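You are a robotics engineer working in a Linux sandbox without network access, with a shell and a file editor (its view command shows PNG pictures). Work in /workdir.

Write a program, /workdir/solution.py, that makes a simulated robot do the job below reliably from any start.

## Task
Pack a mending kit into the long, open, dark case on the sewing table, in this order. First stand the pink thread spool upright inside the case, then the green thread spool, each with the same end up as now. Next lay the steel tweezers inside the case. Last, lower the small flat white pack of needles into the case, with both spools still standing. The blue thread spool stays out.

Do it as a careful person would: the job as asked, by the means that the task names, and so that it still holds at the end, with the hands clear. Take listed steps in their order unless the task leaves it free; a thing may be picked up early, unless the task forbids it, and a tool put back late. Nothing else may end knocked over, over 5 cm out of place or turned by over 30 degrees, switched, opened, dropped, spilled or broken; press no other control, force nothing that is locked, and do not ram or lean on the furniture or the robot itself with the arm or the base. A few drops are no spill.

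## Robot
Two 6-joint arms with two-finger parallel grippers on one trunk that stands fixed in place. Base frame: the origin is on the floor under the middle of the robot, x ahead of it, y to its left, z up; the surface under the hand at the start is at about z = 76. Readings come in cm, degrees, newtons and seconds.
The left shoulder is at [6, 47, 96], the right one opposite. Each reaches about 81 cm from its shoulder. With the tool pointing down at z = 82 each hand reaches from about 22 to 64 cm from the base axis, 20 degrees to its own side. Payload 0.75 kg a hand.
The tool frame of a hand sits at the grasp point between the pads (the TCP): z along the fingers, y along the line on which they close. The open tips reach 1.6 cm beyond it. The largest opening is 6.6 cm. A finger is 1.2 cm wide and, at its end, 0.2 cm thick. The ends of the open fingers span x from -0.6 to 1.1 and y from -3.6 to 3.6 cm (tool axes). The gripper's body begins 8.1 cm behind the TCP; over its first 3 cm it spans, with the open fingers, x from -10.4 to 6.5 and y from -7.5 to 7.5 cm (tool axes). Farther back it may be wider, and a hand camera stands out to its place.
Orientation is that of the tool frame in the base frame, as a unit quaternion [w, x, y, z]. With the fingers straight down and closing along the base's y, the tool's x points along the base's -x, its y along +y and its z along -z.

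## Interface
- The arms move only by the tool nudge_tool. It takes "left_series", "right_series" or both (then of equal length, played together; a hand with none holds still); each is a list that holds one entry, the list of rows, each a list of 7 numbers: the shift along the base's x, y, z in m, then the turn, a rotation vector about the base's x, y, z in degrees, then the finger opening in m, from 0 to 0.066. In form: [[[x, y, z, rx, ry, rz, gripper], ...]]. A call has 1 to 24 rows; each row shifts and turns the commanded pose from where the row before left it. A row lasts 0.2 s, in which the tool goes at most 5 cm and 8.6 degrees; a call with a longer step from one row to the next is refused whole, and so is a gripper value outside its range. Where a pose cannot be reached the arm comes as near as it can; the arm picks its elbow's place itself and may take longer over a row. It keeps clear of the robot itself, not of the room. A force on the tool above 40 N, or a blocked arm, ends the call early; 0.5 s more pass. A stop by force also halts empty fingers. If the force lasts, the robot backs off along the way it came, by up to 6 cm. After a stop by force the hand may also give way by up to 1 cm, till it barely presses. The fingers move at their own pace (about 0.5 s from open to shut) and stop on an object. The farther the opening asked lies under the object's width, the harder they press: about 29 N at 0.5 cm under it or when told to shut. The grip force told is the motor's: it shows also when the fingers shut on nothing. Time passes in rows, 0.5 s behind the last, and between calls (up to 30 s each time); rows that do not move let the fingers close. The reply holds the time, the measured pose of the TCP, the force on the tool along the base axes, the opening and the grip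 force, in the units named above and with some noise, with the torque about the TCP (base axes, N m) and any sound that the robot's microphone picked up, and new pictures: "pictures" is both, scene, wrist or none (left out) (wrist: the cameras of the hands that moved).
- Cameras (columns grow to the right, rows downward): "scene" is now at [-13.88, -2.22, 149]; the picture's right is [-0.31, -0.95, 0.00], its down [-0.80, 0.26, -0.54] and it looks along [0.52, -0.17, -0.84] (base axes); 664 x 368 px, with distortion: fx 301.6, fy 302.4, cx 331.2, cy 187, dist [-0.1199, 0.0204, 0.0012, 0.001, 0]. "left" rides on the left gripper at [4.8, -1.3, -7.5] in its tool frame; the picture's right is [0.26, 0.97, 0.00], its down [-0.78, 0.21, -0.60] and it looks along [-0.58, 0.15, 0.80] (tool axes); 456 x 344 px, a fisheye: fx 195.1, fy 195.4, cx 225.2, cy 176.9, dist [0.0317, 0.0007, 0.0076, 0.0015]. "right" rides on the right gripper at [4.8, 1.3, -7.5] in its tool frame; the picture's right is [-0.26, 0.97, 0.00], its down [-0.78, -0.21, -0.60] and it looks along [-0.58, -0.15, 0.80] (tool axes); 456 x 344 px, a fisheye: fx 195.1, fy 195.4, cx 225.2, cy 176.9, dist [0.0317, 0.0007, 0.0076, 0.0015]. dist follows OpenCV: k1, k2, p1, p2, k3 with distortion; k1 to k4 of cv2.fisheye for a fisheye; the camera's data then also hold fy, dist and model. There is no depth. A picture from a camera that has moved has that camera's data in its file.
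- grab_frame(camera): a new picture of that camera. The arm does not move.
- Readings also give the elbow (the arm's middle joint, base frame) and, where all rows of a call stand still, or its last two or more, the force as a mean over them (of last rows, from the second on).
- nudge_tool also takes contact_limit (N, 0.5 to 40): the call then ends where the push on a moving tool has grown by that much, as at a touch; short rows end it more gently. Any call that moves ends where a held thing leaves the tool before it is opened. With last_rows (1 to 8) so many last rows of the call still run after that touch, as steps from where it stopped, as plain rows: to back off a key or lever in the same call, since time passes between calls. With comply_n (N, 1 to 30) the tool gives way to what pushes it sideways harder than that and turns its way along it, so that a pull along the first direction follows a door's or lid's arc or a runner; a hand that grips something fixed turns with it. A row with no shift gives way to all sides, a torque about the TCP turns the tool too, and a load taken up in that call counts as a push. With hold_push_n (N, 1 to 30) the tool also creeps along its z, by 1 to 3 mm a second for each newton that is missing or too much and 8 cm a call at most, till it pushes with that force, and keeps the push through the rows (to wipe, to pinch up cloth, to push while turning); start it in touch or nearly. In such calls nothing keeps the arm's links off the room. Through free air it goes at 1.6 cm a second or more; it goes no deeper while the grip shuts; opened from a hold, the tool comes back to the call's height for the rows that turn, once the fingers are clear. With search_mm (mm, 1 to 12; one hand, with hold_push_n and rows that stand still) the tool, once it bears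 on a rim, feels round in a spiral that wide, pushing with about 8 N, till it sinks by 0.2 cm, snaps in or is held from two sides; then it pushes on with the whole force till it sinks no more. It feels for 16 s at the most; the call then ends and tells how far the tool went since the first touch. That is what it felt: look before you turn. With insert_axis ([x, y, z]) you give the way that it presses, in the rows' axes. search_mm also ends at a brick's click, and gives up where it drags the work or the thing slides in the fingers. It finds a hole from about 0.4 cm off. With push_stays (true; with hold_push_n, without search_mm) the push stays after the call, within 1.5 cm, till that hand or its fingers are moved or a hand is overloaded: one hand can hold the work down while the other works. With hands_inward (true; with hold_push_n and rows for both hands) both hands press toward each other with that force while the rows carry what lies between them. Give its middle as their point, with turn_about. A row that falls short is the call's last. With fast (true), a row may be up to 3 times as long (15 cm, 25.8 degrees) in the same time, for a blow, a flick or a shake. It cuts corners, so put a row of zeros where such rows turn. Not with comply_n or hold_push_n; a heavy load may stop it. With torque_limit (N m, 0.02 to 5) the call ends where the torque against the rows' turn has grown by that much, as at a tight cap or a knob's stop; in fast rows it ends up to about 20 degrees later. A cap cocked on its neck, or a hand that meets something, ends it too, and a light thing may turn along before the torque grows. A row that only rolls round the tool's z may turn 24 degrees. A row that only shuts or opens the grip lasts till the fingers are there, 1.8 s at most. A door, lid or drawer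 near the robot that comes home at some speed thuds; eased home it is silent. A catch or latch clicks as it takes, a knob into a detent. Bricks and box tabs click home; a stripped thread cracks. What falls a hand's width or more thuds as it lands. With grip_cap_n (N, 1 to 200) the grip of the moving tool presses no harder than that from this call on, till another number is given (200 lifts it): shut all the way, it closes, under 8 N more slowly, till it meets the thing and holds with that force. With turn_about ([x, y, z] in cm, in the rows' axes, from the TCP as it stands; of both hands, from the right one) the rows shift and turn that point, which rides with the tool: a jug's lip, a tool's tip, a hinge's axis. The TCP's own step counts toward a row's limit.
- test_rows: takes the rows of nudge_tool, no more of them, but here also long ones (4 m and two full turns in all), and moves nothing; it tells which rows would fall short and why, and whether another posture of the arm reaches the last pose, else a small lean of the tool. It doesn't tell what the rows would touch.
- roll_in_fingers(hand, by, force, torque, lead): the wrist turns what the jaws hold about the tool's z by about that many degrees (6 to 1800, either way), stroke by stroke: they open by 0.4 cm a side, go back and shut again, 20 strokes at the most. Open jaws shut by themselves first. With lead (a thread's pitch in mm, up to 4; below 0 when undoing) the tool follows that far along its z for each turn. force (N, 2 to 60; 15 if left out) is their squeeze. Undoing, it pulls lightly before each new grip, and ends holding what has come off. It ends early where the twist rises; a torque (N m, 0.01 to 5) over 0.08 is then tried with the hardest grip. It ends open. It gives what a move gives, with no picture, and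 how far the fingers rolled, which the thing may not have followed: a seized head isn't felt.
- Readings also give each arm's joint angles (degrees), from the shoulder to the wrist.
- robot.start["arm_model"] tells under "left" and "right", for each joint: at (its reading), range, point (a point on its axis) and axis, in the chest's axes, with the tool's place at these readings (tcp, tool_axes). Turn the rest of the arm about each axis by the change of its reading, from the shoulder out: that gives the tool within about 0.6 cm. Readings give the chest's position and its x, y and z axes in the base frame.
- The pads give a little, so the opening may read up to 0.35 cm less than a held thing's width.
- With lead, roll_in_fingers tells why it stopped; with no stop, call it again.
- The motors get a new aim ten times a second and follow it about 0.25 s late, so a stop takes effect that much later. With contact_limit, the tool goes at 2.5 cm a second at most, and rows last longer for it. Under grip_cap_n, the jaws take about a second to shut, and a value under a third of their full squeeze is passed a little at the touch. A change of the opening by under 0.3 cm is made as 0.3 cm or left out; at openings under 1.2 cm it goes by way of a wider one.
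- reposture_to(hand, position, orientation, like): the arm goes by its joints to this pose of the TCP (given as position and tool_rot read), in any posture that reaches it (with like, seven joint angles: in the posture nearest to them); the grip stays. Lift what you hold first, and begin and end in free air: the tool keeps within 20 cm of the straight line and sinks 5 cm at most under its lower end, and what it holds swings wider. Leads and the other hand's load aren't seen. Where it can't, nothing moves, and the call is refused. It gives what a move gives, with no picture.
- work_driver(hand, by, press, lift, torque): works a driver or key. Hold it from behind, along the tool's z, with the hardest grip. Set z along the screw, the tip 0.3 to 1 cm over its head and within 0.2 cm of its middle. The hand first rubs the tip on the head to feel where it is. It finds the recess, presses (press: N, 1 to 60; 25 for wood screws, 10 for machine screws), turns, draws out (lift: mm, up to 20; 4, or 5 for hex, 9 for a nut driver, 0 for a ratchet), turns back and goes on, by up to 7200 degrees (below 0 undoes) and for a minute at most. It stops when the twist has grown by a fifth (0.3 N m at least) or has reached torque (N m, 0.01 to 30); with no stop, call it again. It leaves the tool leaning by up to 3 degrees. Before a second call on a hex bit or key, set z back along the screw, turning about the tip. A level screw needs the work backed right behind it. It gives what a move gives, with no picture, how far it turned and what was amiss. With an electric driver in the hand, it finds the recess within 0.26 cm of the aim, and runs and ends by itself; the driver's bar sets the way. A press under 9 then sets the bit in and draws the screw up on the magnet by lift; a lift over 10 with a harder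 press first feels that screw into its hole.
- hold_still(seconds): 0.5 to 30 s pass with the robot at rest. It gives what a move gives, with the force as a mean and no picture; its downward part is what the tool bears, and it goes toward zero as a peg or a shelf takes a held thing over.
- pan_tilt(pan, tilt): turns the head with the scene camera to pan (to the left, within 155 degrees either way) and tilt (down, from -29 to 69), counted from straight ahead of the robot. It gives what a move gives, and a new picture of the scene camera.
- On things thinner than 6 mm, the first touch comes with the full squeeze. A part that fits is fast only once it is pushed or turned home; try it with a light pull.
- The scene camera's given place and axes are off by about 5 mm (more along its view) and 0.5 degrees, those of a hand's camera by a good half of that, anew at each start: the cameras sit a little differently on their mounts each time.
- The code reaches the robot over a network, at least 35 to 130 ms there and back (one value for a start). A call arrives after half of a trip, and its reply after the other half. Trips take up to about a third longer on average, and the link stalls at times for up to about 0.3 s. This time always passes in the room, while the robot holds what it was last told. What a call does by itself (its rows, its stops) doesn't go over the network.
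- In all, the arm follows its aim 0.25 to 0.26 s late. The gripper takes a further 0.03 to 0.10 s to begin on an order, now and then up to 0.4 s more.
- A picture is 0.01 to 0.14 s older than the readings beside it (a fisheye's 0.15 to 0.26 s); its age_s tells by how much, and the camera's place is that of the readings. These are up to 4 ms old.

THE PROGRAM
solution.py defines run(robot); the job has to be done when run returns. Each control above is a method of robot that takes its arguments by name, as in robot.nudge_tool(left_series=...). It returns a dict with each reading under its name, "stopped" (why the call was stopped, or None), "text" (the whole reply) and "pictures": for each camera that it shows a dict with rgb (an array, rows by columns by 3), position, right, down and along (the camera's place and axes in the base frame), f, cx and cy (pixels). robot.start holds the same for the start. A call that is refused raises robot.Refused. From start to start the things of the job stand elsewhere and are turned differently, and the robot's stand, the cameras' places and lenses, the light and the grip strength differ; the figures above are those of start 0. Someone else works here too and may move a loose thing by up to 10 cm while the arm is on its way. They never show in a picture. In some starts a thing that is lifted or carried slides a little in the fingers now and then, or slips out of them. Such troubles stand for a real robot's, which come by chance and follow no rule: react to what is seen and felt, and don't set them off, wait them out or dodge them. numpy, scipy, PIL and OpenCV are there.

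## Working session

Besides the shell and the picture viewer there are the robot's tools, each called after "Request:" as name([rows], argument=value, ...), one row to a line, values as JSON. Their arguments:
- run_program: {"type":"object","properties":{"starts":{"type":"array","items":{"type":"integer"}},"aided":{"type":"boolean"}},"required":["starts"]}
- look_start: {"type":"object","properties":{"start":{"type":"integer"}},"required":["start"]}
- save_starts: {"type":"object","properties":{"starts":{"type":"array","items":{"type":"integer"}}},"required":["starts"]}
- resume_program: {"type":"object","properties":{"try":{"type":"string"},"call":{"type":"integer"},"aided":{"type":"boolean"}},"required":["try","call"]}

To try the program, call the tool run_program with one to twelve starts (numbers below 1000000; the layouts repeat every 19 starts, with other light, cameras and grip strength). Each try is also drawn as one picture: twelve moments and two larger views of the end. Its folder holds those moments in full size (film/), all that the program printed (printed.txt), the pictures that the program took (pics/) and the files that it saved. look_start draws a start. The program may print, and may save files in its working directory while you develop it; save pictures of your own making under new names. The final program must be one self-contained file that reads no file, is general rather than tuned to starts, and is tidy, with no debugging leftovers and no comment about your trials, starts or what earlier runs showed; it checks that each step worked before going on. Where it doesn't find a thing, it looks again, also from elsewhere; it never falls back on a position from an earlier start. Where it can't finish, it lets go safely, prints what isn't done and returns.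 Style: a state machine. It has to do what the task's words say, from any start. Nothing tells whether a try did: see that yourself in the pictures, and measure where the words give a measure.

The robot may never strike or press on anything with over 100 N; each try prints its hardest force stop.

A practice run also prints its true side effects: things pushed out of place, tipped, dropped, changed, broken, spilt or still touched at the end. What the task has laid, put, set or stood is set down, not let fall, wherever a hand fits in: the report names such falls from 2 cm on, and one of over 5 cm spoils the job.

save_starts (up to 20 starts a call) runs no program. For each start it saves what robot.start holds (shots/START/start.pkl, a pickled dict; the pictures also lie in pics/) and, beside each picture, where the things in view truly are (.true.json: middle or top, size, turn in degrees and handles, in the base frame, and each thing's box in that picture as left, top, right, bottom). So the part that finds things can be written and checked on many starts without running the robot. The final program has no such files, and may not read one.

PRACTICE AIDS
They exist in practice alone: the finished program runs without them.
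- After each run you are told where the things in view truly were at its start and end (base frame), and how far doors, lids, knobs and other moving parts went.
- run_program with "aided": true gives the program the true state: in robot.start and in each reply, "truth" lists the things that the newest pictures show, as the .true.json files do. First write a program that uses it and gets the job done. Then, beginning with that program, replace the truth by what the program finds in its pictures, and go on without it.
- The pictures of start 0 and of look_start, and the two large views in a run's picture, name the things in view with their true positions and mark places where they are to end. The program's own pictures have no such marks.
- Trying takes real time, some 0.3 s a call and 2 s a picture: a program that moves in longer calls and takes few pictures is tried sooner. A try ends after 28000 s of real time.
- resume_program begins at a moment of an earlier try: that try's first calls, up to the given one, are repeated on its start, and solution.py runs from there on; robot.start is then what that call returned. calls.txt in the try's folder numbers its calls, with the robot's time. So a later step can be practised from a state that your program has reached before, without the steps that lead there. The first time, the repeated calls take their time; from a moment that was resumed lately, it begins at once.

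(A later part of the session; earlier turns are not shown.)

Request:
resume_program(try="020_start120", call=1, aided=true)

```text
start 120: the program ran to its end; ended at 396 s after 157 calls; force stops 0; side effects: none; picture: runs/026_start120/film.png
truly, at the start (base frame, cm): thread spool middle [38.8, 6.2, 78.1], turned -25.0 degrees; thread spool middle [28.7, -20.7, 78.1], turned -59.0 degrees; tweezers middle [41.0, 23.3, 76.4], turned -120.0 degrees; black case of eyelet boxes middle [48.3, -2.5, 80.3], turned 88.0 degrees; sealed pack of machine needles middle [34.0, -11.8, 76.4], turned 79.0 degrees; handwheel middle [48.0, 27.3, 93.5], turned to 0.0 degrees (shut 0.0, open 360.0); lamp key middle [50.6, 34.8, 102.5], slid to -0.0 (shut 0.0, open 0.3); reverse lever middle [40.1, 39.7, 89.2], turned to -0.0 degrees (shut 0.0, open 22.0); tack key middle [50.6, 38.6, 102.5], slid to -0.0 (shut 0.0, open 0.3); thread spool middle [55.5, -23.0, 78.1], turned -90.0 degrees; main switch middle [64.5, 22.0, 82.6], turned to 180.0 degrees (shut 0.0, open 180.0); winder latch middle [48.3, 48.8, 100.3], turned to 0.0 degrees (shut 0.0, open 48.0); stitch length dial middle [40.9, 48.8, 89.2], turned to 90.0 degrees (shut 0.0, open 180.0); table drawer middle [43.6, -6.0, 66.3], slid to 0.0 (shut 0.0, open 25.0)
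truly, at the end (base frame, cm): thread spool middle [46.8, 15.9, 78.5], turned 151.0 degrees; eyelet case top [47.9, 7.0, 76.4], turned 89.0 degrees; thread spool middle [49.8, 1.8, 78.5], turned 91.0 degrees; tweezers middle [48.0, 8.2, 76.8], turned -101.0 degrees; black case of eyelet boxes middle [47.9, 7.0, 80.3], turned 89.0 degrees; sealed pack of machine needles middle [46.4, -2.3, 76.8], turned 89.0 degrees; pre-tension nut middle [41.3, 67.5, 98.0], turned to 135.0 degrees (shut 0.0, open 270.0); winder latch middle [48.3, 48.8, 100.3], turned to 0.0 degrees (shut 0.0, open 48.0); winder spindle middle [50.0, 52.5, 99.6], turned to 0.0 degrees (shut 0.0, open 360.0); seam key middle [50.6, 42.5, 102.5], slid to -0.0 (shut 0.0, open 0.3); stitch length dial middle [40.9, 48.8, 89.2], turned to 90.0 degrees (shut 0.0, open 180.0); tack key middle [50.6, 38.6, 102.5], slid to -0.0 (shut 0.0, open 0.3); reverse lever middle [40.1, 39.7, 89.2], turned to -0.0 degrees (shut 0.0, open 22.0); lamp key middle [50.6, 34.8, 102.5], slid to -0.0 (shut 0.0, open 0.3); foot pressure screw middle [49.8, 71.3, 101.9], turned to 135.0 degrees (shut 0.0, open 270.0); handwheel middle [48.0, 27.3, 93.5], turned to 0.0 degrees (shut 0.0, open 360.0)
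truly, parts that move: handwheel turns from 0 (shut) to 360 (open) degrees: 0 at the start, 0 to 0 on the way, 0 at the end; lamp key slides from 0 (shut) to 3 (open) mm: -0 at the start, -0 to -0 on the way, -0 at the end; reverse lever turns from 0 (shut) to 22 (open) degrees: -0 at the start, -0 to -0 on the way, -0 at the end; tack key slides from 0 (shut) to 3 (open) mm: -0 at the start, -0 to -0 on the way, -0 at the end; main switch turns from 0 (shut) to 180 (open) degrees: 180 at the start, 180 to 180 on the way, 180 at the end; winder latch turns from 0 (shut) to 48 (open) degrees: 0 at the start, 0 to 0 on the way, 0 at the end; stitch length dial turns from 0 (shut) to 180 (open) degrees: 90 at the start, 90 to 90 on the way, 90 at the end; table drawer slides from 0 (shut) to 250 (open) mm: 0 at the start, 0 to 0 on the way, 0 at the end
Setback: the case must have been moved
The kit is packed.
```

View /workdir/runs/026_start120/film.png

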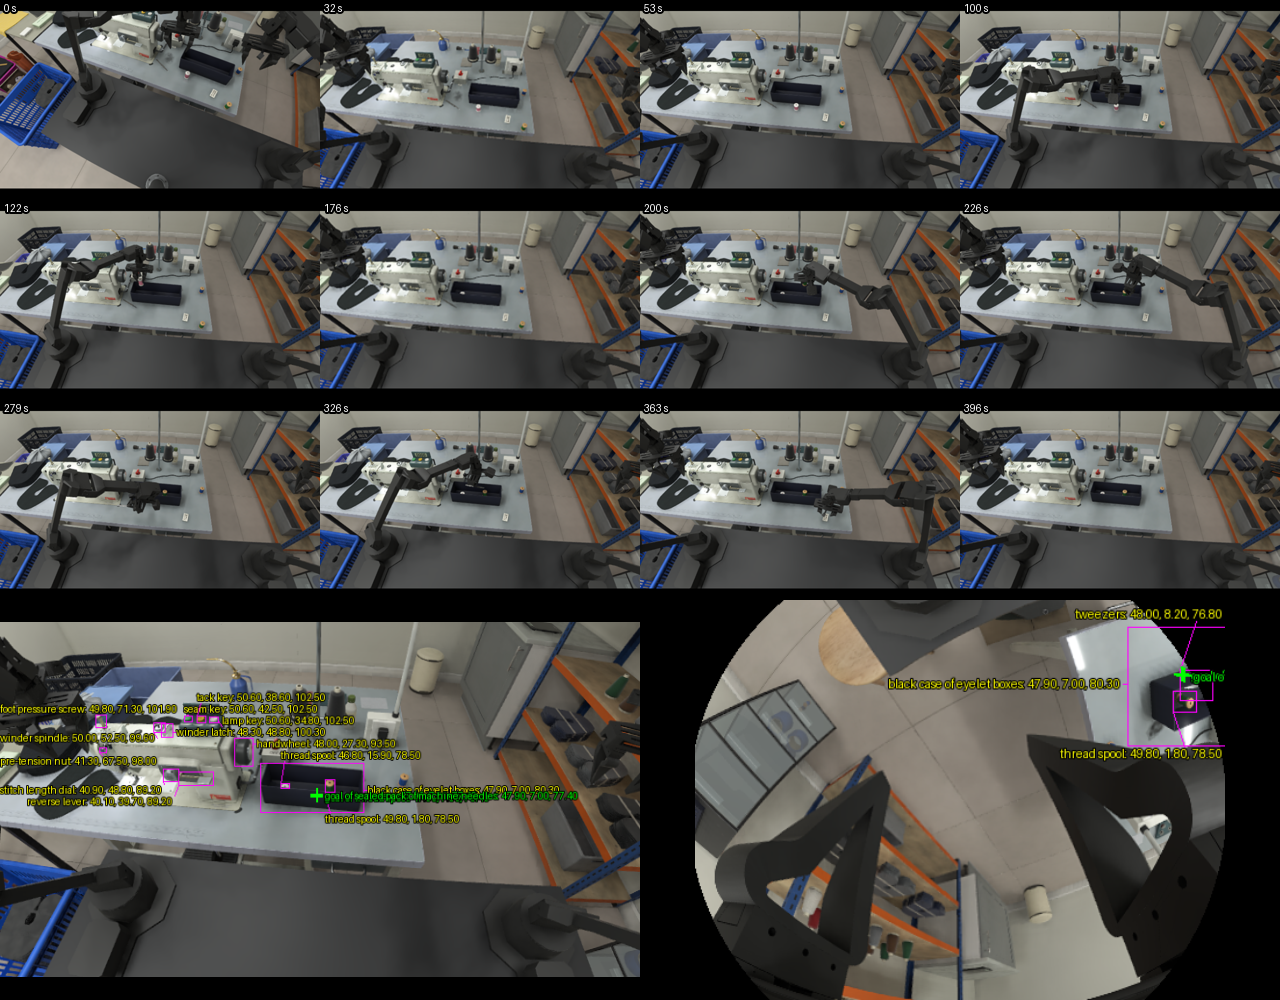

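```bash
cd /workdir && python rep.py 026_start120 | cut -c1-220 | head -60; echo 105 > again.txt
```

```text
  5 #0 surv s
  6 #1 surv s |cas n1.00 (1.3 1.5 0) |gre n0.98 (0.8 1.6) |blu n0.91 |pin n1.00 (1.1 1.6) |pac n1.00 (1.1 1.6 1) |twe n0.94 X
  0 #2 surv r
  0 #3 surv l
  6 plan pink right pick [ 39.4   6.6  76.  210.  -20.    0.    0.    0.    0.    0. ] place [ 51.1 -10.7  76.4 169.1 -20.    0.    0.    0.    0.    0. ] 10s
 10 WATCH case [49.2 -2.2 88. ] -> [ 48.6   7.5  87.8]
 10 #4 appr r |pin 100% 1.00 (0.3 0.2)
 10 SETBACK in approach the case must have been moved
 15 #5 surv s |cas 96% 0.98 (0.5 0.2 -1) |gre 100% 0.97 (0.0 0.2) |blu 100% 0.93 |pin 100% 1.00 (0.3 0.2) |pac 100% 1.00 (0.3 0.2 0) |twe 100% 0.91 (0.4 0.3 -1)
 17 #6 sear r |cas 50% 0.70 (0.3 -0.1 -1)
 19 #7 sear r |blu 88% 0.84 (-0.5 -0.4) |pin 100% 1.00 (-0.0 -0.2) |pac 100% 1.00 (-0.3 -0.3 -0)
 20 plan pink left pick [ 38.8   6.   76.  180.   -5.    0.    0.    0.    0.    0. ] place [ 48.1  16.1  76.4 357.4  -5.    0.    0.    0.    0.    0. ] 23s
 24 #8 appr l |pin 100% 1.00 (0.0 -0.3)
 26 #9 desc l |pin 100% 1.00 (0.1 -0.3)
 32 opening 2.19
 35 #10 carr l |pin 100% 0.88 HELD[  0.8   3.9 -11.2] d[-0.3 -0.2 -1.2] t6/5
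 39 #11 lowe l |pin 100% 0.89 HELD[ 0.6  3.9 -8.5] d[-0.4 -0.3 -1.4] t3/9
 39 place [ 46.8  15.4  76.4 357.   -8.5   0.    0.    0.    0.    0. ]
 48 #12 insp l |pin 100% 1.00 (0.2 -0.5)
 49 plan green right pick [ 28.3 -21.   76.   45.  -25.    0.    0.    0.    0.    0. ] place [ 50.3   1.3  76.4 193.9 -25.    0.    0.    0.    0.    0. ] 31s
 52 #13 appr r |gre 100% 1.00 (-0.3 -0.4)
 54 #14 desc r |gre 100% 1.00 (-0.4 -0.4)
 59 opening 2.32
 61 #15 carr r |gre 100% 0.94 HELD[ -0.8   3.2 -23.4] d[ 0.  -0.8  0.1] t4/4
 64 #16 lowe r |gre 100% 0.93 HELD[ -0.7   3.2 -22.7] d[ 0.  -0.7  0.1] t2/1
 64 place [ 50.    0.7  76.4 193.4 -22.7   0.    0.    0.    0.    0. ]
 74 #17 insp r |gre 100% 1.00 (0.1 -0.7)
 76 #18 sear r |pin 96% 0.97 (0.2 -0.6)
 77 plan tweezers left pick [ 41.3  22.9  76.  238.9 -45.    0.   11.9   0.   -0.    0. ] place [ 31.8  20.7  76.  270.  -45.    0.    0.    0.    0.    0. ] 21s
 81 #19 appr l |twe 25% 0.28 X
 83 #20 desc l |twe 56% 0.65 (0.3 -0.4 -1)
 89 opening 0.81
 91 #21 carr l
 94 #22 lowe l
 94 place [ 31.9  20.7  76.  270.1 -45.3   1.1   0.3   0.    0.    0. ]
103 #23 insp l |twe 100% 0.95 (0.2 -0.3 -1)
105 #24 sear l |gre 50% 0.77 (-0.1 -0.6) |pin 100% 1.00 (0.1 -0.7)
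105 plan tweezers left pick [  31.7   20.7   76.   270.1    0.     0.     0.     0.     0.     0. ] place [  48.     7.6   76.4  258.4    0.     0.7    0.     0.     0.     0. ] 5s
108 #25 appr l |twe 94% 0.99 (0.2 -0.3 -1)
110 #26 desc l |twe 100% 0.98 (0.2 -0.4 -1)
115 opening 0.81
117 #27 carr l
122 #28 lowe l
122 place [  48.     7.6   76.4  258.3    0.2    0.7    0.     0.     0.     0. ]
132 #29 insp l |gre 100% 1.00 (-0.1 -0.6) |blu 96% 0.60/0.62 (-0.5 -0.7) |pin 56% 0.83 (0.2 -0.7) |twe 100% 1.00 (0.1 -0.6 -1)
133 plan pack right pick [ 33.6 -12.3  76.  348.3  10.    0.    0.    0.    0.    0. ] place [46.1 -3.  76.4 -2.5 10.  -5.3  2.8  0.   0.   0. ] 2s
136 #30 appr r |blu 100% 0.84/0.85 (-0.6 -0.8) |pac 100% 1.00 (-0.3 -0.4 -1)
138 #31 desc r |blu 100% 1.00 (-0.6 -0.8) |pac 100% 1.00 (-0.3 -0.4 -0)
143 opening 2.89
145 #32 carr r |pac 100% 0.97 HELD[ 0.6  2.1  7.2] d[-0.3 -0.6  0.1] t5/6
148 #33 lowe r |pac 100% 0.99 HELD[ 0.6  2.1  7.2] d[-0.3 -0.6 -0.1] t5/8
148 place [46.  -3.  76.4 -2.1  7.2 -3.3  2.8  0.   0.   0. ]
157 #34 insp r |gre 90% 0.97 (-0.2 -0.8) |pin 100% 0.99 (0.2 -0.7) |pac 70% 0.91 (-0.2 -0.7 -1) |twe 100% 1.00 (-0.0 -0.7 -1)
```

Request:
resume_program(try="019_start105", call=1, aided=true)

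```text
start 105: the program ran to its end; ended at 256 s after 118 calls; force stops 0; side effects: none; picture: runs/027_start105/film.png
truly, at the start (base frame, cm): thread spool middle [41.3, 6.6, 78.1], turned -25.0 degrees; thread spool middle [37.2, -25.6, 78.1], turned -146.0 degrees; tweezers middle [30.0, 0.9, 76.4], turned -120.0 degrees; black case of eyelet boxes middle [52.8, -0.9, 80.3], turned -85.0 degrees; sealed pack of machine needles middle [29.7, -24.9, 76.4], turned -164.0 degrees; handwheel middle [48.0, 17.3, 93.5], turned to 0.0 degrees (shut 0.0, open 360.0); lamp key middle [50.6, 24.8, 102.5], slid to -0.0 (shut 0.0, open 0.3); reverse lever middle [40.1, 29.7, 89.2], turned to -0.0 degrees (shut 0.0, open 22.0); thread spool middle [54.5, -33.0, 78.1], turned -90.0 degrees; winder latch middle [48.3, 38.8, 100.3], turned to 0.0 degrees (shut 0.0, open 48.0); stitch length dial middle [40.9, 38.8, 89.2], turned to 90.0 degrees (shut 0.0, open 180.0); table drawer middle [43.6, -16.0, 66.3], slid to 0.0 (shut 0.0, open 25.0); switch box plug middle [73.7, -26.0, 84.0], turned -90.0 degrees; winder spindle middle [50.0, 42.5, 99.6], turned to 0.0 degrees (shut 0.0, open 360.0); main switch middle [64.5, 12.0, 82.6], turned to 180.0 degrees (shut 0.0, open 180.0); thread cone middle [76.5, -8.5, 92.9], turned -90.0 degrees
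truly, at the end (base frame, cm): thread spool middle [51.2, 2.0, 78.5], turned -19.0 degrees; eyelet case top [50.2, -7.3, 76.4], turned -84.0 degrees; thread spool middle [52.0, -11.1, 78.5], turned -123.0 degrees; tweezers middle [50.8, -15.8, 76.8], turned 109.0 degrees; black case of eyelet boxes middle [50.2, -7.3, 80.3], turned -84.0 degrees; sealed pack of machine needles middle [50.6, -4.9, 76.8], turned -81.0 degrees; pre-tension nut middle [41.3, 57.5, 98.0], turned to 135.0 degrees (shut 0.0, open 270.0); foot pressure screw middle [49.8, 61.3, 101.9], turned to 135.0 degrees (shut 0.0, open 270.0); winder latch middle [48.3, 38.8, 100.3], turned to 0.0 degrees (shut 0.0, open 48.0); winder spindle middle [50.0, 42.5, 99.6], turned to 0.0 degrees (shut 0.0, open 360.0); tension nut middle [42.1, 57.6, 87.7], turned to 135.0 degrees (shut 0.0, open 270.0); stitch length dial middle [40.9, 38.8, 89.2], turned to 90.0 degrees (shut 0.0, open 180.0); seam key middle [50.6, 32.5, 102.5], slid to -0.0 (shut 0.0, open 0.3); tack key middle [50.6, 28.6, 102.5], slid to -0.0 (shut 0.0, open 0.3); reverse lever middle [40.1, 29.7, 89.2], turned to -0.0 degrees (shut 0.0, open 22.0); lamp key middle [50.6, 24.8, 102.5], slid to -0.0 (shut 0.0, open 0.3)
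truly, parts that move: handwheel turns from 0 (shut) to 360 (open) degrees: 0 at the start, 0 to 0 on the way, 0 at the end; lamp key slides from 0 (shut) to 3 (open) mm: -0 at the start, -0 to -0 on the way, -0 at the end; reverse lever turns from 0 (shut) to 22 (open) degrees: -0 at the start, -0 to -0 on the way, -0 at the end; winder latch turns from 0 (shut) to 48 (open) degrees: 0 at the start, 0 to 0 on the way, 0 at the end; stitch length dial turns from 0 (shut) to 180 (open) degrees: 90 at the start, 90 to 90 on the way, 90 at the end; table drawer slides from 0 (shut) to 250 (open) mm: 0 at the start, 0 to 0 on the way, 0 at the end; winder spindle turns from 0 (shut) to 360 (open) degrees: 0 at the start, 0 to 0 on the way, 0 at the end; main switch turns from 0 (shut) to 180 (open) degrees: 180 at the start, 180 to 180 on the way, 180 at the end
Setback: the case must have been moved
The kit is packed.
```

```bash
cd /workdir && echo 113 > again.txt; for r in 020_start113 020_start116 019_start104 025_start124; do echo == $r; cat runs/$r/printed.txt; done
```

```text
== 020_start113
Setback: there is too little room round the pink spool
Setback: the case must have been moved
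Setback: there is too little room round the pink spool
The kit is packed.
== 020_start116
Setback: there is too little room round the pink spool
Setback: there is too little room round the pink spool
Setback: no place on the table for the pink spool
Setback: no place on the table for the pink spool
The kit is packed.
== 019_start104
Setback: there is too little room round the green spool
The kit is packed.
== 025_start124
Setback: there is too little room round the pink spool
The kit is packed.
```

Request:
resume_program(try="020_start113", call=1, aided=true)

```text
start 113: the program ran to its end; ended at 383 s after 163 calls; force stops 1, the hardest at 40 N; side effects: none; picture: runs/028_start113/film.png
truly, at the start (base frame, cm): thread spool middle [46.7, 18.9, 78.1], turned 9.0 degrees; thread spool middle [34.0, -17.9, 78.1], turned -24.0 degrees; tweezers middle [33.2, 19.2, 76.4], turned -106.0 degrees; black case of eyelet boxes middle [52.7, -4.4, 80.3], turned 110.0 degrees; sealed pack of machine needles middle [33.8, -0.4, 76.4], turned 50.0 degrees; handwheel middle [53.0, 22.3, 93.5], turned to 0.0 degrees (shut 0.0, open 360.0); lamp key middle [55.6, 29.8, 102.5], slid to -0.0 (shut 0.0, open 0.3); reverse lever middle [45.1, 34.7, 89.2], turned to -0.0 degrees (shut 0.0, open 22.0); stitch length dial middle [45.9, 43.8, 89.2], turned to 90.0 degrees (shut 0.0, open 180.0); main switch middle [69.5, 17.0, 82.6], turned to 180.0 degrees (shut 0.0, open 180.0)
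truly, at the end (base frame, cm): thread spool middle [52.8, 14.4, 78.5], turned 31.0 degrees; eyelet case top [53.7, 4.1, 76.4], turned 110.0 degrees; thread spool middle [57.4, -2.3, 78.5], turned 134.0 degrees; tweezers middle [52.3, 8.8, 76.8], turned -63.0 degrees; black case of eyelet boxes middle [53.7, 4.1, 80.3], turned 110.0 degrees; pre-tension nut middle [46.3, 62.5, 98.0], turned to 135.0 degrees (shut 0.0, open 270.0); winder latch middle [53.3, 43.8, 100.3], turned to 0.0 degrees (shut 0.0, open 48.0); stitch length dial middle [45.9, 43.8, 89.2], turned to 90.0 degrees (shut 0.0, open 180.0); winder spindle middle [55.0, 47.5, 99.6], turned to 0.0 degrees (shut 0.0, open 360.0); foot pressure screw middle [54.8, 66.3, 101.9], turned to 135.0 degrees (shut 0.0, open 270.0); seam key middle [55.6, 37.5, 102.5], slid to -0.0 (shut 0.0, open 0.3); reverse lever middle [45.1, 34.7, 89.2], turned to -0.0 degrees (shut 0.0, open 22.0); tension nut middle [47.1, 62.6, 87.7], turned to 135.0 degrees (shut 0.0, open 270.0); tack key middle [55.6, 33.6, 102.5], slid to -0.0 (shut 0.0, open 0.3); lamp key middle [55.6, 29.8, 102.5], slid to -0.0 (shut 0.0, open 0.3)
truly, parts that move: handwheel turns from 0 (shut) to 360 (open) degrees: 0 at the start, 0 to 0 on the way, 0 at the end; lamp key slides from 0 (shut) to 3 (open) mm: -0 at the start, -0 to -0 on the way, -0 at the end; reverse lever turns from 0 (shut) to 22 (open) degrees: -0 at the start, -0 to -0 on the way, -0 at the end; stitch length dial turns from 0 (shut) to 180 (open) degrees: 90 at the start, 90 to 90 on the way, 90 at the end; main switch turns from 0 (shut) to 180 (open) degrees: 180 at the start, 180 to 180 on the way, 180 at the end; foot pressure screw turns from 0 (shut) to 270 (open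) degrees: 135 at the start, 135 to 135 on the way, 135 at the end; pre-tension nut turns from 0 (shut) to 270 (open) degrees: 135 at the start, 135 to 135 on the way, 135 at the end; winder latch turns from 0 (shut) to 48 (open) degrees: 0 at the start, 0 to 0 on the way, 0 at the end
Setback: there is too little room round the pink spool
Setback: the case must have been moved
Setback: there is too little room round the green spool
Setback: the right arm was stopped
The kit is packed.
```

```bash
cd /workdir && sed -n 275,598p core.py
```

```text
# the tilt of the grip, and the pitch and roll of the thing itself (it may touch with one edge only).
# Then comes the way out: its first leg leans from straight up toward the tool's own axis, and its second
# leg has a slope along the base's x and y.
X, Y, Z, YAW, TILT, PITCH, ROLL, LEAN, OUT_X, OUT_Y = range(10)
TILTS = np.arange(-55., 66, 5)
HOVER = 10.5
EASY_SPAN = 57.5
MIN_GAP, GOOD_GAP = 0.3, 1.3
REGRASP_COST, STACKING_COST, UNFIT = 12., 35., 150.


def first_leg(name):
    """How far back the fingertips are clear of the thing."""
    return 3.3 if name in SPOOLS else 1.7


def pick_opening(name):
    return SIZE[name][1] + 1.9


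def release_opening(name):
    return SIZE[name][1] + (1.2 if name in SPOOLS else 0.8)


def foot_in_tool(name, tilt):
    """Where the middle of a thing's foot lies in the tool frame, when it is gripped at that tilt."""
    up = tool_axes(0, tilt)[..., 2, :]
    if name in SPOOLS:
        return np.array([0.4, 0, 0.6]) - 2.9 * up
    return np.array([0.4, 0, 1.6]) - (0.1 + 0.5 * np.abs(up[..., :1])) * up


def load_points(name, tilt, foot=None):
    """A gripped thing's points in the tool frame."""
    foot = foot_in_tool(name, tilt) if foot is None else foot
    return thing_points(name) @ tool_axes(0, tilt) + foot[..., None, :]


def rise(name, holds):
    """How high the middle of a thing stays when its lowest edge, or a fingertip, is down."""
    slopes = np.abs(np.sin(np.radians(holds[..., [PITCH, ROLL]])))
    return slopes @ [SIZE[name][0] / 2, release_opening(name) / 2]


def hold_pose(name, hand, holds, back=0., foot=None):
    """The tool's position and axes at a hold, or so far back on the way out of it."""
    axes = turn(2, holds[..., YAW]) @ turn(0, holds[..., ROLL]) @ tool_axes(0, holds[..., TILT] + holds[..., PITCH])
    foot = foot_in_tool(name, holds[..., TILT]) if foot is None else foot
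    position = holds[..., :3] + rise(name, holds)[..., None] * UP - apply(axes, foot)
    if back == 0:
        return position, axes
    lean = holds[..., LEAN, None]
    way = min(back, first_leg(name)) * unit((1 - lean) * UP - lean * axes[..., 2]) \
        + max(back - first_leg(name), 0) * unit(holds[..., [OUT_X, OUT_Y, X]] * [1, 1, 0] + UP)
    # Where the way out would stretch the arm further, the tool leans toward the shoulder instead.
    wrist = position - LINKS[5, 0] * axes[..., 2] - SHOULDER[hand]
    excess = np.linalg.norm(wrist + way, axis=-1) - np.maximum(np.linalg.norm(wrist, axis=-1), EASY_SPAN)
    sway = unit(np.cross(axes[..., 2], wrist + way)) * np.clip(excess, 0, 3)[..., None] / 18
    return position + way, Rotation.from_rotvec(sway).as_matrix() @ axes if sway.size else axes


def footprint(name, holds):
    """For each hold, points on the floor of the case that the thing will cover."""
    points = thing_points(name)
    points = np.vstack([points, points * [1, 0, 1]]) * [1, 1, 0]
    return points @ np.swapaxes(turn(2, holds[:, YAW]), -1, -2) + holds[:, None, :3] * [1, 1, 0] + (FLOOR + 0.4) * UP


def stacking_cost(name, holds, solids):
    """A thing should come to lie on the floor of the case, not on another thing."""
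    return STACKING_COST * np.clip(1 - 2 * clearance(footprint(name, holds), solids, far=0.5), 0, 1)


def gap_cost(gaps):
    return 5 * np.maximum(GOOD_GAP - gaps, 0) ** 2 + (gaps < MIN_GAP) * UNFIT * (1 + MIN_GAP - gaps)


def hold_costs(name, hand, holds, opening, solids, foot=None):
    """How awkward each hold is with its way out: UNFIT or more if it collides, infinite if hopeless."""
    down = inverse(hand, *hold_pose(name, hand, holds, 0, foot))
    joints = np.stack([down] + [inverse(hand, *hold_pose(name, hand, holds, back, foot), down)
                                for back in np.linspace(first_leg(name), HOVER, 4)])
    smooth = np.abs(np.diff(joints, axis=0)).max((0, 2)) < 30
    alive = np.flatnonzero(within_limits(joints).all(0) & smooth)
    gaps = np.full((len(holds), 3), 4.)
    for k, step in enumerate(joints):
        load = load_points(name, holds[alive, TILT], foot) if k or np.any(holds[:, Z] > TABLE) else None
        gaps[alive] = np.minimum(gaps[alive], arm_gaps(hand, step[alive], opening, solids, load))
        alive = alive[gaps[alive].min(1) > -1.2]
    stretch = -joints[..., 2].min(0)
    posture = (np.maximum(stretch - 36, 0) / 14) ** 2 + (np.maximum(stretch - 46, 0) / 4) ** 2 \
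        + (np.maximum(35 - np.abs(joints[..., 4]).min(0), 0) / 14) ** 2 + 2 * (down[:, 4] < 0) \
        + (down[:, 3] / 90) ** 2 + (down[:, 5] / 200) ** 2 + (holds[:, TILT] / (40 if name in SPOOLS else 30)) ** 2
    detour = 0.2 * holds[:, LEAN] + 0.5 * np.hypot(holds[:, OUT_X], holds[:, OUT_Y])
    fall = rise(name, holds) + np.maximum(holds[:, Z] - FLOOR, 0)
    roughness = (6 if name in SPOOLS else 2) * fall + 3 * fall ** 2 + 2 * np.maximum(holds[:, Z] - FLOOR, 0) \
        + np.where(fall > 3.6, np.inf, 15 * (fall > 1.6))
    costs = np.full(len(holds), np.inf)
    costs[alive] = (posture + detour + roughness + gap_cost(gaps).sum(1))[alive]
    if np.any(holds[:, Z] > FLOOR):
        costs[alive] += stacking_cost(name, holds[alive], solids)
    return costs


def evolve(judge, seeds, steps, cell, rounds, rng, keep=130):
    """Improve holds by random steps, keeping the best of each cell. Returns those that fit, and their costs."""
    def thin(pool):
        pool = pool[np.argsort(pool[:, -1])]
        pool = pool[np.sort(np.unique(np.round(pool[:, :-1] / cell), axis=0, return_index=True)[1])]
        return pool[np.argsort(pool[:, -1] - rng.exponential(2, len(pool)))[:keep]]

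    def judged(holds):
        holds[:, YAW] %= 360
        holds[:, LEAN] = np.clip(holds[:, LEAN], 0, 1.3)
        rows = np.column_stack(judge(holds))
        return rows[np.isfinite(rows[:, -1])]

    pool = thin(judged(seeds))
    for spread in np.geomspace(1, 0.2, rounds):
        if len(pool):
            parents = pool[(len(pool) * rng.random(400) ** 1.5).astype(int), :-1]
            shifts = rng.normal(size=parents.shape) * steps * spread * (rng.random(parents.shape) < 0.7)
            pool = thin(np.vstack([pool, judged(parents + shifts)]))
    pool = pool[pool[:, -1] < UNFIT]
    return pool[:, :-1], pool[:, -1]


def snap(values, choices):
    """For each value the index of the nearest choice."""
    return np.abs(values[:, None] - choices).argmin(1)


def table_holds(name, hand, spot, solids, rng, tilts=TILTS, foot=None, rounds=8):
    """For a thing at (x, y, z, yaw): the cheapest hold at each tilt, as {tilt: (cost, hold)}."""
    def judge(holds):
        holds[:, TILT] = tilts[snap(holds[:, TILT], tilts)]
        shallow = 0 if is_spool else (holds[:, ROLL] / 2.5) ** 2
        return holds, hold_costs(name, hand, holds, pick_opening(name), solids, foot) + shallow

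    is_spool = name in SPOOLS
    yaws = np.arange(0, 360, 15) if is_spool else spot[3] + np.array([0, 180])
    seeds = grid(*spot[:3, None], yaws, tilts, [0], [0], [0, 1], [0], [0])
    if not rounds or judge(seeds)[1].min() < 1:
        rounds = 0
    else:
        detours = seeds[rng.integers(len(seeds), size=1500)]
        detours[:, OUT_X:] = rng.normal(0, 1.2, (1500, 2))
        seeds = np.vstack([seeds, detours])
    steps = np.array([0, 0, 0, 10 * is_spool, 6, 0, 4, 0.4, 0.8, 0.8])
    cell = np.array([np.inf] * 3 + [45, 5] + [np.inf] * 5)
    holds, costs = evolve(judge, seeds, steps, cell, rounds, rng)
    return {holds[k, TILT]: (costs[k], holds[k]) for k in np.argsort(-costs)}


def case_holds(name, hand, case, solids, grip_costs, favourite, rng, foot=None):
    """A varied choice of holds that set a thing down in the case, with their costs; some are near the favourite."""
    tilts, base_costs = np.array(list(grip_costs)), np.array(list(grip_costs.values()))

    def judge(holds):
        holds[:, Z] = np.maximum(holds[:, Z], FLOOR)
        holds[:, TILT] = tilts[snap(holds[:, TILT], tilts)]
        holds = holds[np.all(np.abs(to_frame(case, footprint(name, holds))[..., :2]) < INSIDE - 0.5, axis=(1, 2))]
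        holds = holds[within_limits(inverse(hand, *hold_pose(name, hand, holds, 0, foot)))][:600]
        costs = hold_costs(name, hand, holds, release_opening(name), solids, foot)
        return holds, costs + base_costs[snap(holds[:, TILT], tilts)]

    slant = {'tweezers': (0.7, 8, 2), 'pack': (0.7, 10, 9)}.get(name, (0, 0, 0))
    steps = np.array([1.5, 1.5, slant[0], 14, 7, *slant[1:], 0, 0, 0])
    count = 15000
    seeds = rng.normal(size=(count, 10)) * steps * [0, 0, 1, 0, 3, 1, 1, 0, 0, 0]
    places = rng.uniform(-1, 1, (count, 3)) * [INSIDE[0], INSIDE[1] * (1 if name in SPOOLS else 0.6), 0]
    seeds[:, :3] += from_frame(case, places) + FLOOR * UP
    seeds[:, YAW] = rng.uniform(0, 360, count)
    cell = np.array([1.4, 1.4, 1.5, 60] + [np.inf] * 6)
    holds, costs = evolve(judge, seeds, steps, cell, 5 if name in SPOOLS else 9, rng)
    if favourite is not None:
        near, near_costs = judge(favourite + rng.normal(size=(120, 10)) * steps * np.linspace(0, 0.5, 120)[:, None])
        holds, costs = np.vstack([holds, near]), np.r_[costs, near_costs]
    return holds[costs < UNFIT], costs[costs < UNFIT]


def polish(name, hand, hold, steps, opening, solids, rng, foot=None):
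    """The hold, changed by a few steps where that gives it more room. None if it does not fit."""
    changes = rng.normal(size=(400, len(hold))) * np.linspace(0, 1.5, 400)[:, None] * (steps > 0)
    holds = hold + changes * steps
    holds[:, Z] = np.maximum(holds[:, Z], min(hold[Z], FLOOR))
    costs = hold_costs(name, hand, holds, opening, solids, foot) + 0.4 * np.linalg.norm(changes, axis=1)
    return holds[costs.argmin()] if costs.min() < UNFIT else None


def crowding(first, first_holds, second, second_holds):
    """The cost of setting the second thing down at each hold, with the first lying at each of its own."""
    position, axes = hold_pose(second, None, second_holds)
    fingers = finger_points(release_opening(second))
    fingers = fingers[fingers[:, 2] > (-5 if first in SPOOLS else -1)] @ np.swapaxes(axes, -1, -2)
    resting = thing_points(second) @ np.swapaxes(turn(2, second_holds[:, YAW]), -1, -2)
    points = np.concatenate([fingers + position[:, None], resting + second_holds[:, None, :3]], 1)
    lying = [[thing_solid(first, hold[[X, Y, YAW]], FLOOR, 0.15)] for hold in first_holds]
    return np.array([gap_cost(clearance(points, solids, far=GOOD_GAP)) + stacking_cost(second, second_holds, solids)
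                     for solids in lying])


def combine(choices, rng):
    """Of {name: (holds, costs)}, in the order of packing: the holds that go best together, and their cost."""
    names = list(choices)
    tables = {(a, b): crowding(a, choices[a][0], b, choices[b][0])
              for k, a in enumerate(names) for b in names[k + 1:]}
    picked = {name: rng.integers(len(choices[name][1]), size=800) for name in names}
    for name in names[::-1] * 4:
        costs = np.tile(choices[name][1], (800, 1))
        for (a, b), table in tables.items():
            if name in (a, b):
                costs += table[picked[a]] if name == b else table.T[picked[b]]
        picked[name] = costs.argmin(1)
    totals = sum(choices[name][1][picked[name]] for name in names) \
        + sum(table[picked[a], picked[b]] for (a, b), table in tables.items())
    return {name: picked[name][totals.argmin()] for name in names}, totals.min()


def plan_places(grip_costs, case, solids, plan, rng, foot=None):
    """Hands and holds {name: (hand, hold)} that put these things into the case, improving on an earlier plan.

    The grips are given as {name: {(hand, tilt): cost}}, and foot is that of the first thing if it is in the hand.
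    """
    for _ in range(5):
        choices, hands = {}, {}
        for k, (name, costs) in enumerate(grip_costs.items()):
            found = {hand: case_holds(name, hand, case, solids,
                                      {tilt: cost for (other, tilt), cost in costs.items() if other == hand},
                                      plan[name][1] if name in plan else None, rng, None if k else foot)
                     for hand in sorted({hand for hand, _ in costs})}
            hands[name] = [hand for hand, (holds, _) in found.items() for _ in holds]
            if hands[name]:
                choices[name] = tuple(np.concatenate(part) for part in zip(*found.values()))
        picked, total = combine(choices, rng) if choices else ({}, np.inf)
        plan = {name: (hands[name][k], choices[name][0][k]) for name, k in picked.items()}
        if len(plan) == len(grip_costs) and total < 10 + 5 * len(plan):
            break
    return plan


def table_spots(name, machine, solids, near):
    """Free places (x, y, z, yaw) on the table, the nearest first."""
    x0, _, y0, _ = FREE_TOP
    points = from_frame(machine, grid(np.arange(x0 + 5, 10, 4), np.arange(y0 + 8, 12, 4), [TABLE + 1]))
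    points = points[clearance(points[:, None], solids, far=20) > SIZE[name][0] / 2 + 2.5]
    points = points[np.argsort(np.linalg.norm(points[:, :2] - near[:2], axis=1))]
    yaws = [0] if name in SPOOLS else range(0, 180, 30)
    return [np.array([x, y, TABLE, yaw]) for x, y, _ in points for yaw in yaws]


def plan_regrasp(name, grips, wanted, spots, solids, rng, foot=None):
    """Which of the grips {(hand, tilt): cost} to use, and the hold at which to put the thing down again,
    so that it can be taken with the wanted grip."""
    best, tried = (np.inf, None, None), 0
    for spot in spots:
        again = table_holds(name, wanted[0], spot, solids, rng, np.array([wanted[1]]), rounds=0)
        for hand in {hand for hand, _ in grips if again}:
            tilts = np.array([tilt for other, tilt in grips if other == hand])
            for tilt, (cost, hold) in table_holds(name, hand, spot, solids, rng, tilts, foot, 0).items():
                cost += grips[hand, tilt] + again[wanted[1]][0] + 0.05 * tried
                best = min(best, (cost, (hand, tilt), hold), key=lambda entry: entry[0])
        tried += np.isfinite(best[0])
        if tried > (10 if name in SPOOLS else 30):
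            break
    return best[1:]


def vantage(hand, start, point, opening, solids, screens, load, shun, rng):
    """A posture from which the hand's camera sees a point, away from the camera places to shun; or None."""
    axes, reach = tool_axes(rng.uniform(0, 360, 2000), rng.uniform(-45, 25, 2000)), rng.uniform(22, 38, 2000)
    eyes = point - reach[:, None] * (axes @ SIGHT)
    joints = inverse(hand, eyes - axes @ LENS, axes)
    costs = reach / 12 + 4 * (point[2] - eyes[:, 2]) / reach + np.abs(joints - start) @ [2, 1, 1, 1, 1, 0.5] / 150
    for eye in shun:
        costs += 3 * (np.linalg.norm(eyes[:, :2] - eye[:2], axis=1) < 8)
    fit = within_limits(joints) & (joints[:, 4] > 0) & (joints[:, 2] > -40) & ~blocked(point, eyes.T, screens)
    fit[fit] = route_margins(hand, joints[fit], opening, solids, load).min(1) > 2.5
    return joints[fit][costs[fit].argmin()] if fit.any() else None


def route_margins(hand, joints, opening, solids, load):
    """The arm's clearances, and how far the fingers and their load are above the case's rim."""
    carried = finger_points(opening) if load is None else np.vstack([finger_points(opening), load])
    position, axes = forward(hand, joints)
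    lowest = position[:, 2] + (axes[:, 2] @ carried.T).min(1)
    return np.c_[arm_gaps(hand, joints, opening, solids, load), lowest - RIM]


def joint_line(start, goal, step=2.):
    count = int(np.abs((goal - start) * [1, 1, 1, 0.5, 0.5, 0.4]).max() / step) + 1
    return np.linspace(start, goal, count + 1)[1:]


def plan_route(hand, start, goal, opening, solids, load, rng):
    """The corners of a free way through the joints from start to goal, or None.

    Away from its ends the way keeps well clear of the solids, and above the height of the case's rim.
    """
    def margins(joints):
        return forward(hand, joints)[0], route_margins(hand, joints, opening, solids, load)

    def raised(joints, amount):
        return np.clip(joints + amount * np.array([0, -1, 0.4, 0, 0.6, 0]), JOINT_MIN, JOINT_MAX)

    routes = [(start, goal)] + [(start, raised((start + goal) / 2, amount), goal) for amount in (5, 10, 20)]
    routes += [(start, raised(start, amount), raised(goal, amount), goal) for amount in (6, 12, 20, 30, 45)]
    for spread in np.linspace(4, 30, 400):
        corners = [raised(end + rng.normal(0, spread, 6) * [0.6, 0.6, 1, 0.4, 0.6, 0.6], spread * rng.random())
                   for end in (start, goal)]
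        routes.append((start, *corners, goal))
    ends, end_margins = margins(np.array([start, goal]))
    for route in routes:
        places, found = margins(np.vstack([joint_line(a, b) for a, b in zip(route, route[1:])]))
        away = np.linalg.norm(places[:, None] - ends, axis=-1)
        if np.all(found >= np.minimum(2.2, (end_margins - 0.4 + 0.15 * away[..., None]).min(1))):
            return route
    return None


# ------------------------------------------------------------------------------------------ seeing

# A tint is a set of weights on the logarithms of red, green and blue. Across the edge of a thing it
# falls by 1 or more, whatever the exposure and the colour cast.
```

```bash
cd /workdir && python rep.py 028_start113 | cut -c1-240; python cm.py 028; cat cm.py
```

```text
  5 #0 surv s
  6 #1 surv s |cas n1.00 (1.1 0.5 -1) |gre n0.96 (0.6 0.7) |blu n0.91 |pin n1.00 (1.1 0.6) |pac n1.00 (0.9 0.7 0) |twe n0.73 X
  0 #2 surv r
  0 #3 surv l
  6 plan pink left pick [ 47.5  19.3  76.  195.  -25.    0.    0.    1.    0.    0. ] place [ 53.9   1.4  76.4 172.4 -25.    0.    0.   -0.    0.    0. ] 8s
 10 #4 appr l |pin 100% 1.00 (1.0 0.2)
 12 #5 desc l |pin 100% 1.00 (0.9 0.1)
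 17 opening 2.2
 19 #6 carr l |pin 100% 1.00 HELD[ -0.7   2.6 -24.2] d[ 0.4 -0.1  0.1] t4/6
 19 SETBACK in carry there is too little room round the pink spool
 21 #7 insp l |cas 48% 0.68 (0.6 -0.2 -1) |pin 100% 1.00 HELD[ -0.8   2.5 -25.3] d[ 0.4 -0.1  0. ] t3/7
 21 replan pink left pick [ 47.6  19.   76.  195.  -25.    0.    0.    1.    0.    0. ] place [ 41.   -3.9  76.  165.  -25.3   0.    0.    0.    0.    0. ] 24s
 23 #8 carr l |pin 100% 0.92 HELD[ -0.9   2.5 -26.5] d[ 0.3 -0.1 -0. ] t1/3
 28 #9 lowe l |pin 100% 1.00 HELD[ -0.8   2.4 -24.5] d[ 0.3 -0.1  0. ] t2/6
 28 place [ 41.   -3.9  76.  165.  -24.5   0.    0.    0.    0.    0. ]
 37 #10 insp l |pin 100% 1.00 (0.3 -0.1)
 39 plan pink right pick [ 41.2  -3.9  76.  150.  -25.    0.    0.    0.    0.    0. ] place [ 54.4  -0.1  76.4 210.  -25.    0.    0.    0.    0.    0. ] 9s
 43 WATCH case [ 53.3  -4.6 109.1] -> [ 53.3  -4.6 109.1]
 43 #11 appr r |gre 73% 0.79 (0.4 0.1) |pin 100% 1.00 (0.4 0.0) |pac 100% 0.99 (0.4 0.0 0) MISSED {'case'}
 43 SETBACK in approach the case must have been moved
 48 WATCH case [ 53.4  -4.5 109.3] -> [  54.4    3.9  110.3]
 48 #12 surv s |cas 100% 0.99 (0.7 -0.1 0) |gre 100% 0.95 (0.3 -0.0) |blu 100% 0.90 |pin 100% 1.00 (0.4 -0.0) |pac 100% 1.00 (0.5 0.0 0) |twe 100% 0.64/0.65 (0.5 -0.0 -0)
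 50 #13 sear r |cas 48% 0.69 (0.6 0.0 1)
 52 #14 sear r |pin 100% 1.00 (0.4 0.0)
 53 plan pink left pick [ 41.3  -3.8  76.  165.  -25.    0.    0.    0.    0.    0. ] place [ 53.5  14.8  76.4 218.4 -25.    0.    0.    0.    0.    0. ] 14s
 57 #15 appr l |pin 100% 1.00 (0.5 -0.0)
 59 #16 desc l |pin 100% 1.00 (0.5 -0.0)
 64 opening 2.2
 66 #17 carr l |pin 100% 1.00 HELD[ -0.5   2.8 -25.3] d[ 0.5 -0.1  0.1] t1/1
 69 #18 lowe l |pin 100% 1.00 HELD[ -0.5   2.8 -25.3] d[ 0.6 -0.   0.1] t0/1
 69 place [ 53.3  14.3  76.4 218.2 -25.3   0.    0.    0.    0.    0. ]
 77 #19 insp l |pin 100% 1.00 (0.5 0.0)
 79 plan green right pick [ 34.3 -18.   76.   45.  -30.    0.    0.    0.    0.    0. ] place [ 59.4  -4.   76.4 201.  -30.    0.    0.    0.    0.    0. ] 5s
 82 #20 appr r |gre 100% 1.00 (0.3 -0.1)
 84 #21 desc r |gre 100% 1.00 (0.3 -0.1)
 89 opening 2.28
 92 #22 carr r |gre 100% 0.91 HELD[ -0.9   2.7 -28.8] d[ 0.4  0.   0.2] t4/5
 92 SETBACK in carry there is too little room round the green spool
 94 #23 insp r |cas 44% 0.61 (0.4 -0.1 1) |gre 100% 0.93 HELD[ -0.9   2.7 -28.1] d[ 0.4  0.   0.2] t6/6
 94 replan green right pick [ 34.3 -18.   76.   45.  -30.    0.    0.    0.    0.    0. ] place [ 57.9  -2.4  76.4 201.2 -28.1   0.    0.    0.    0.    0. ] 17s
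 96 #24 carr r |gre 100% 0.92 HELD[ -0.9   2.7 -27.9] d[ 0.4 -0.   0.3] t3/3
 99 #25 lowe r |gre 100% 0.91 HELD[ -0.9   2.7 -27.6] d[ 0.5 -0.1  0.2] t1/1
 99 place [ 57.8  -2.5  76.4 201.1 -27.6   0.    0.    0.    0.    0. ]
106 SETBACK in set_down the right arm was stopped
111 #26 insp r |cas 54% 0.74 (0.4 -0.2 1) |gre 100% 1.00 (0.5 -0.2) |pin 55% 0.78 (0.5 -0.0)
113 plan tweezers left pick [  33.6   19.2   76.   253.7   10.     0.     0.     0.     0.     0. ] place [ 52.8   9.6  76.4 296.6  10.   -4.4   3.1   0.    0.    0. ] 4s
116 #27 appr l |twe 100% 1.00 (0.4 -0.0 0)
118 #28 desc l |twe 100% 0.99 (0.5 -0.1 0)
123 opening 0.8
125 #29 carr l
129 #30 lowe l
129 place [ 52.7   8.9  76.4 296.9  10.1  -3.6   1.7   0.    0.    0. ]
137 #31 insp l |gre 100% 0.97 (0.4 -0.1) |pin 100% 1.00 (0.5 -0.1) |twe 100% 1.00 (0.5 -0.1 -0)
137 plan pack left pick [ 34.2  -0.4  76.  319.9   5.    0.    0.    0.    0.    0. ] place [ 54.3   0.1  76.7  24.8   5.   -3.3 -25.8   0.    0.    0. ] 2s
140 #32 appr l |pac 100% 1.00 (0.4 -0.1 -0)
142 #33 desc l |pac 100% 1.00 (0.3 -0.0 -0)
147 opening 2.92
149 #34 carr l |pac 100% 1.00 HELD[ 0.3  2.1  4.8] d[ 0.3 -0.3  0.1] t29/29
153 #35 lowe l |pac 100% 1.00 HELD[ 0.3  2.1  4.4] d[ 0.4 -0.2  0. ] t28/28
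153 place [ 54.4   0.4  76.5  19.8   4.4  -1.8 -26.8   0.    0.    0. ]
161 #36 insp l |gre 100% 1.00 (0.3 -0.1) |pac 100% 1.00 (0.5 -0.1 -1) |twe 100% 1.00 (0.5 -0.1 0)
163 #37 sear l |pin 100% 1.00 (0.5 -0.1)
028_start113
    40..41 approach/pink case moved [ 0.1  0.6  0. ]
    41..42 approach/pink case moved [ 0.9  7.8  0. ]
    106 set_down/green STOP stopped in row 7 (right hand): the force on the tool passed its limit 
# when did the case (or a resting thing) get nudged?  python cm.py NNN
import pickle,glob,sys,numpy as np,lay
from t3 import truth_of
np.set_printoptions(precision=1,suppress=True,linewidth=170,sign=' ')
for d in sorted(glob.glob(f'runs/{sys.argv[1]}_start*')):
    log=pickle.load(open(d+'/log.pkl','rb')); last=None; o=[]; li=0
    for i,(k,a,r,meta) in enumerate(log):
        if not isinstance(r,dict): continue
        if r.get('stopped'): o.append(f"{i} {meta.get('tag')}/{meta.get('name')} STOP {str(r['stopped'])[:70]}")
        for t in r.get('truth') or []:
            if t['name'].startswith('black case'):
                p=np.r_[t['centre'][:2],t['yaw']]
                if last is not None and np.linalg.norm(p[:2]-last[:2])>0.15: o.append(f"{li}..{i} {meta.get('tag')}/{meta.get('name')} case moved {p-last}")
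                last,li=p,i
    if o: print(d[5:],*o,sep='\n    ')
```

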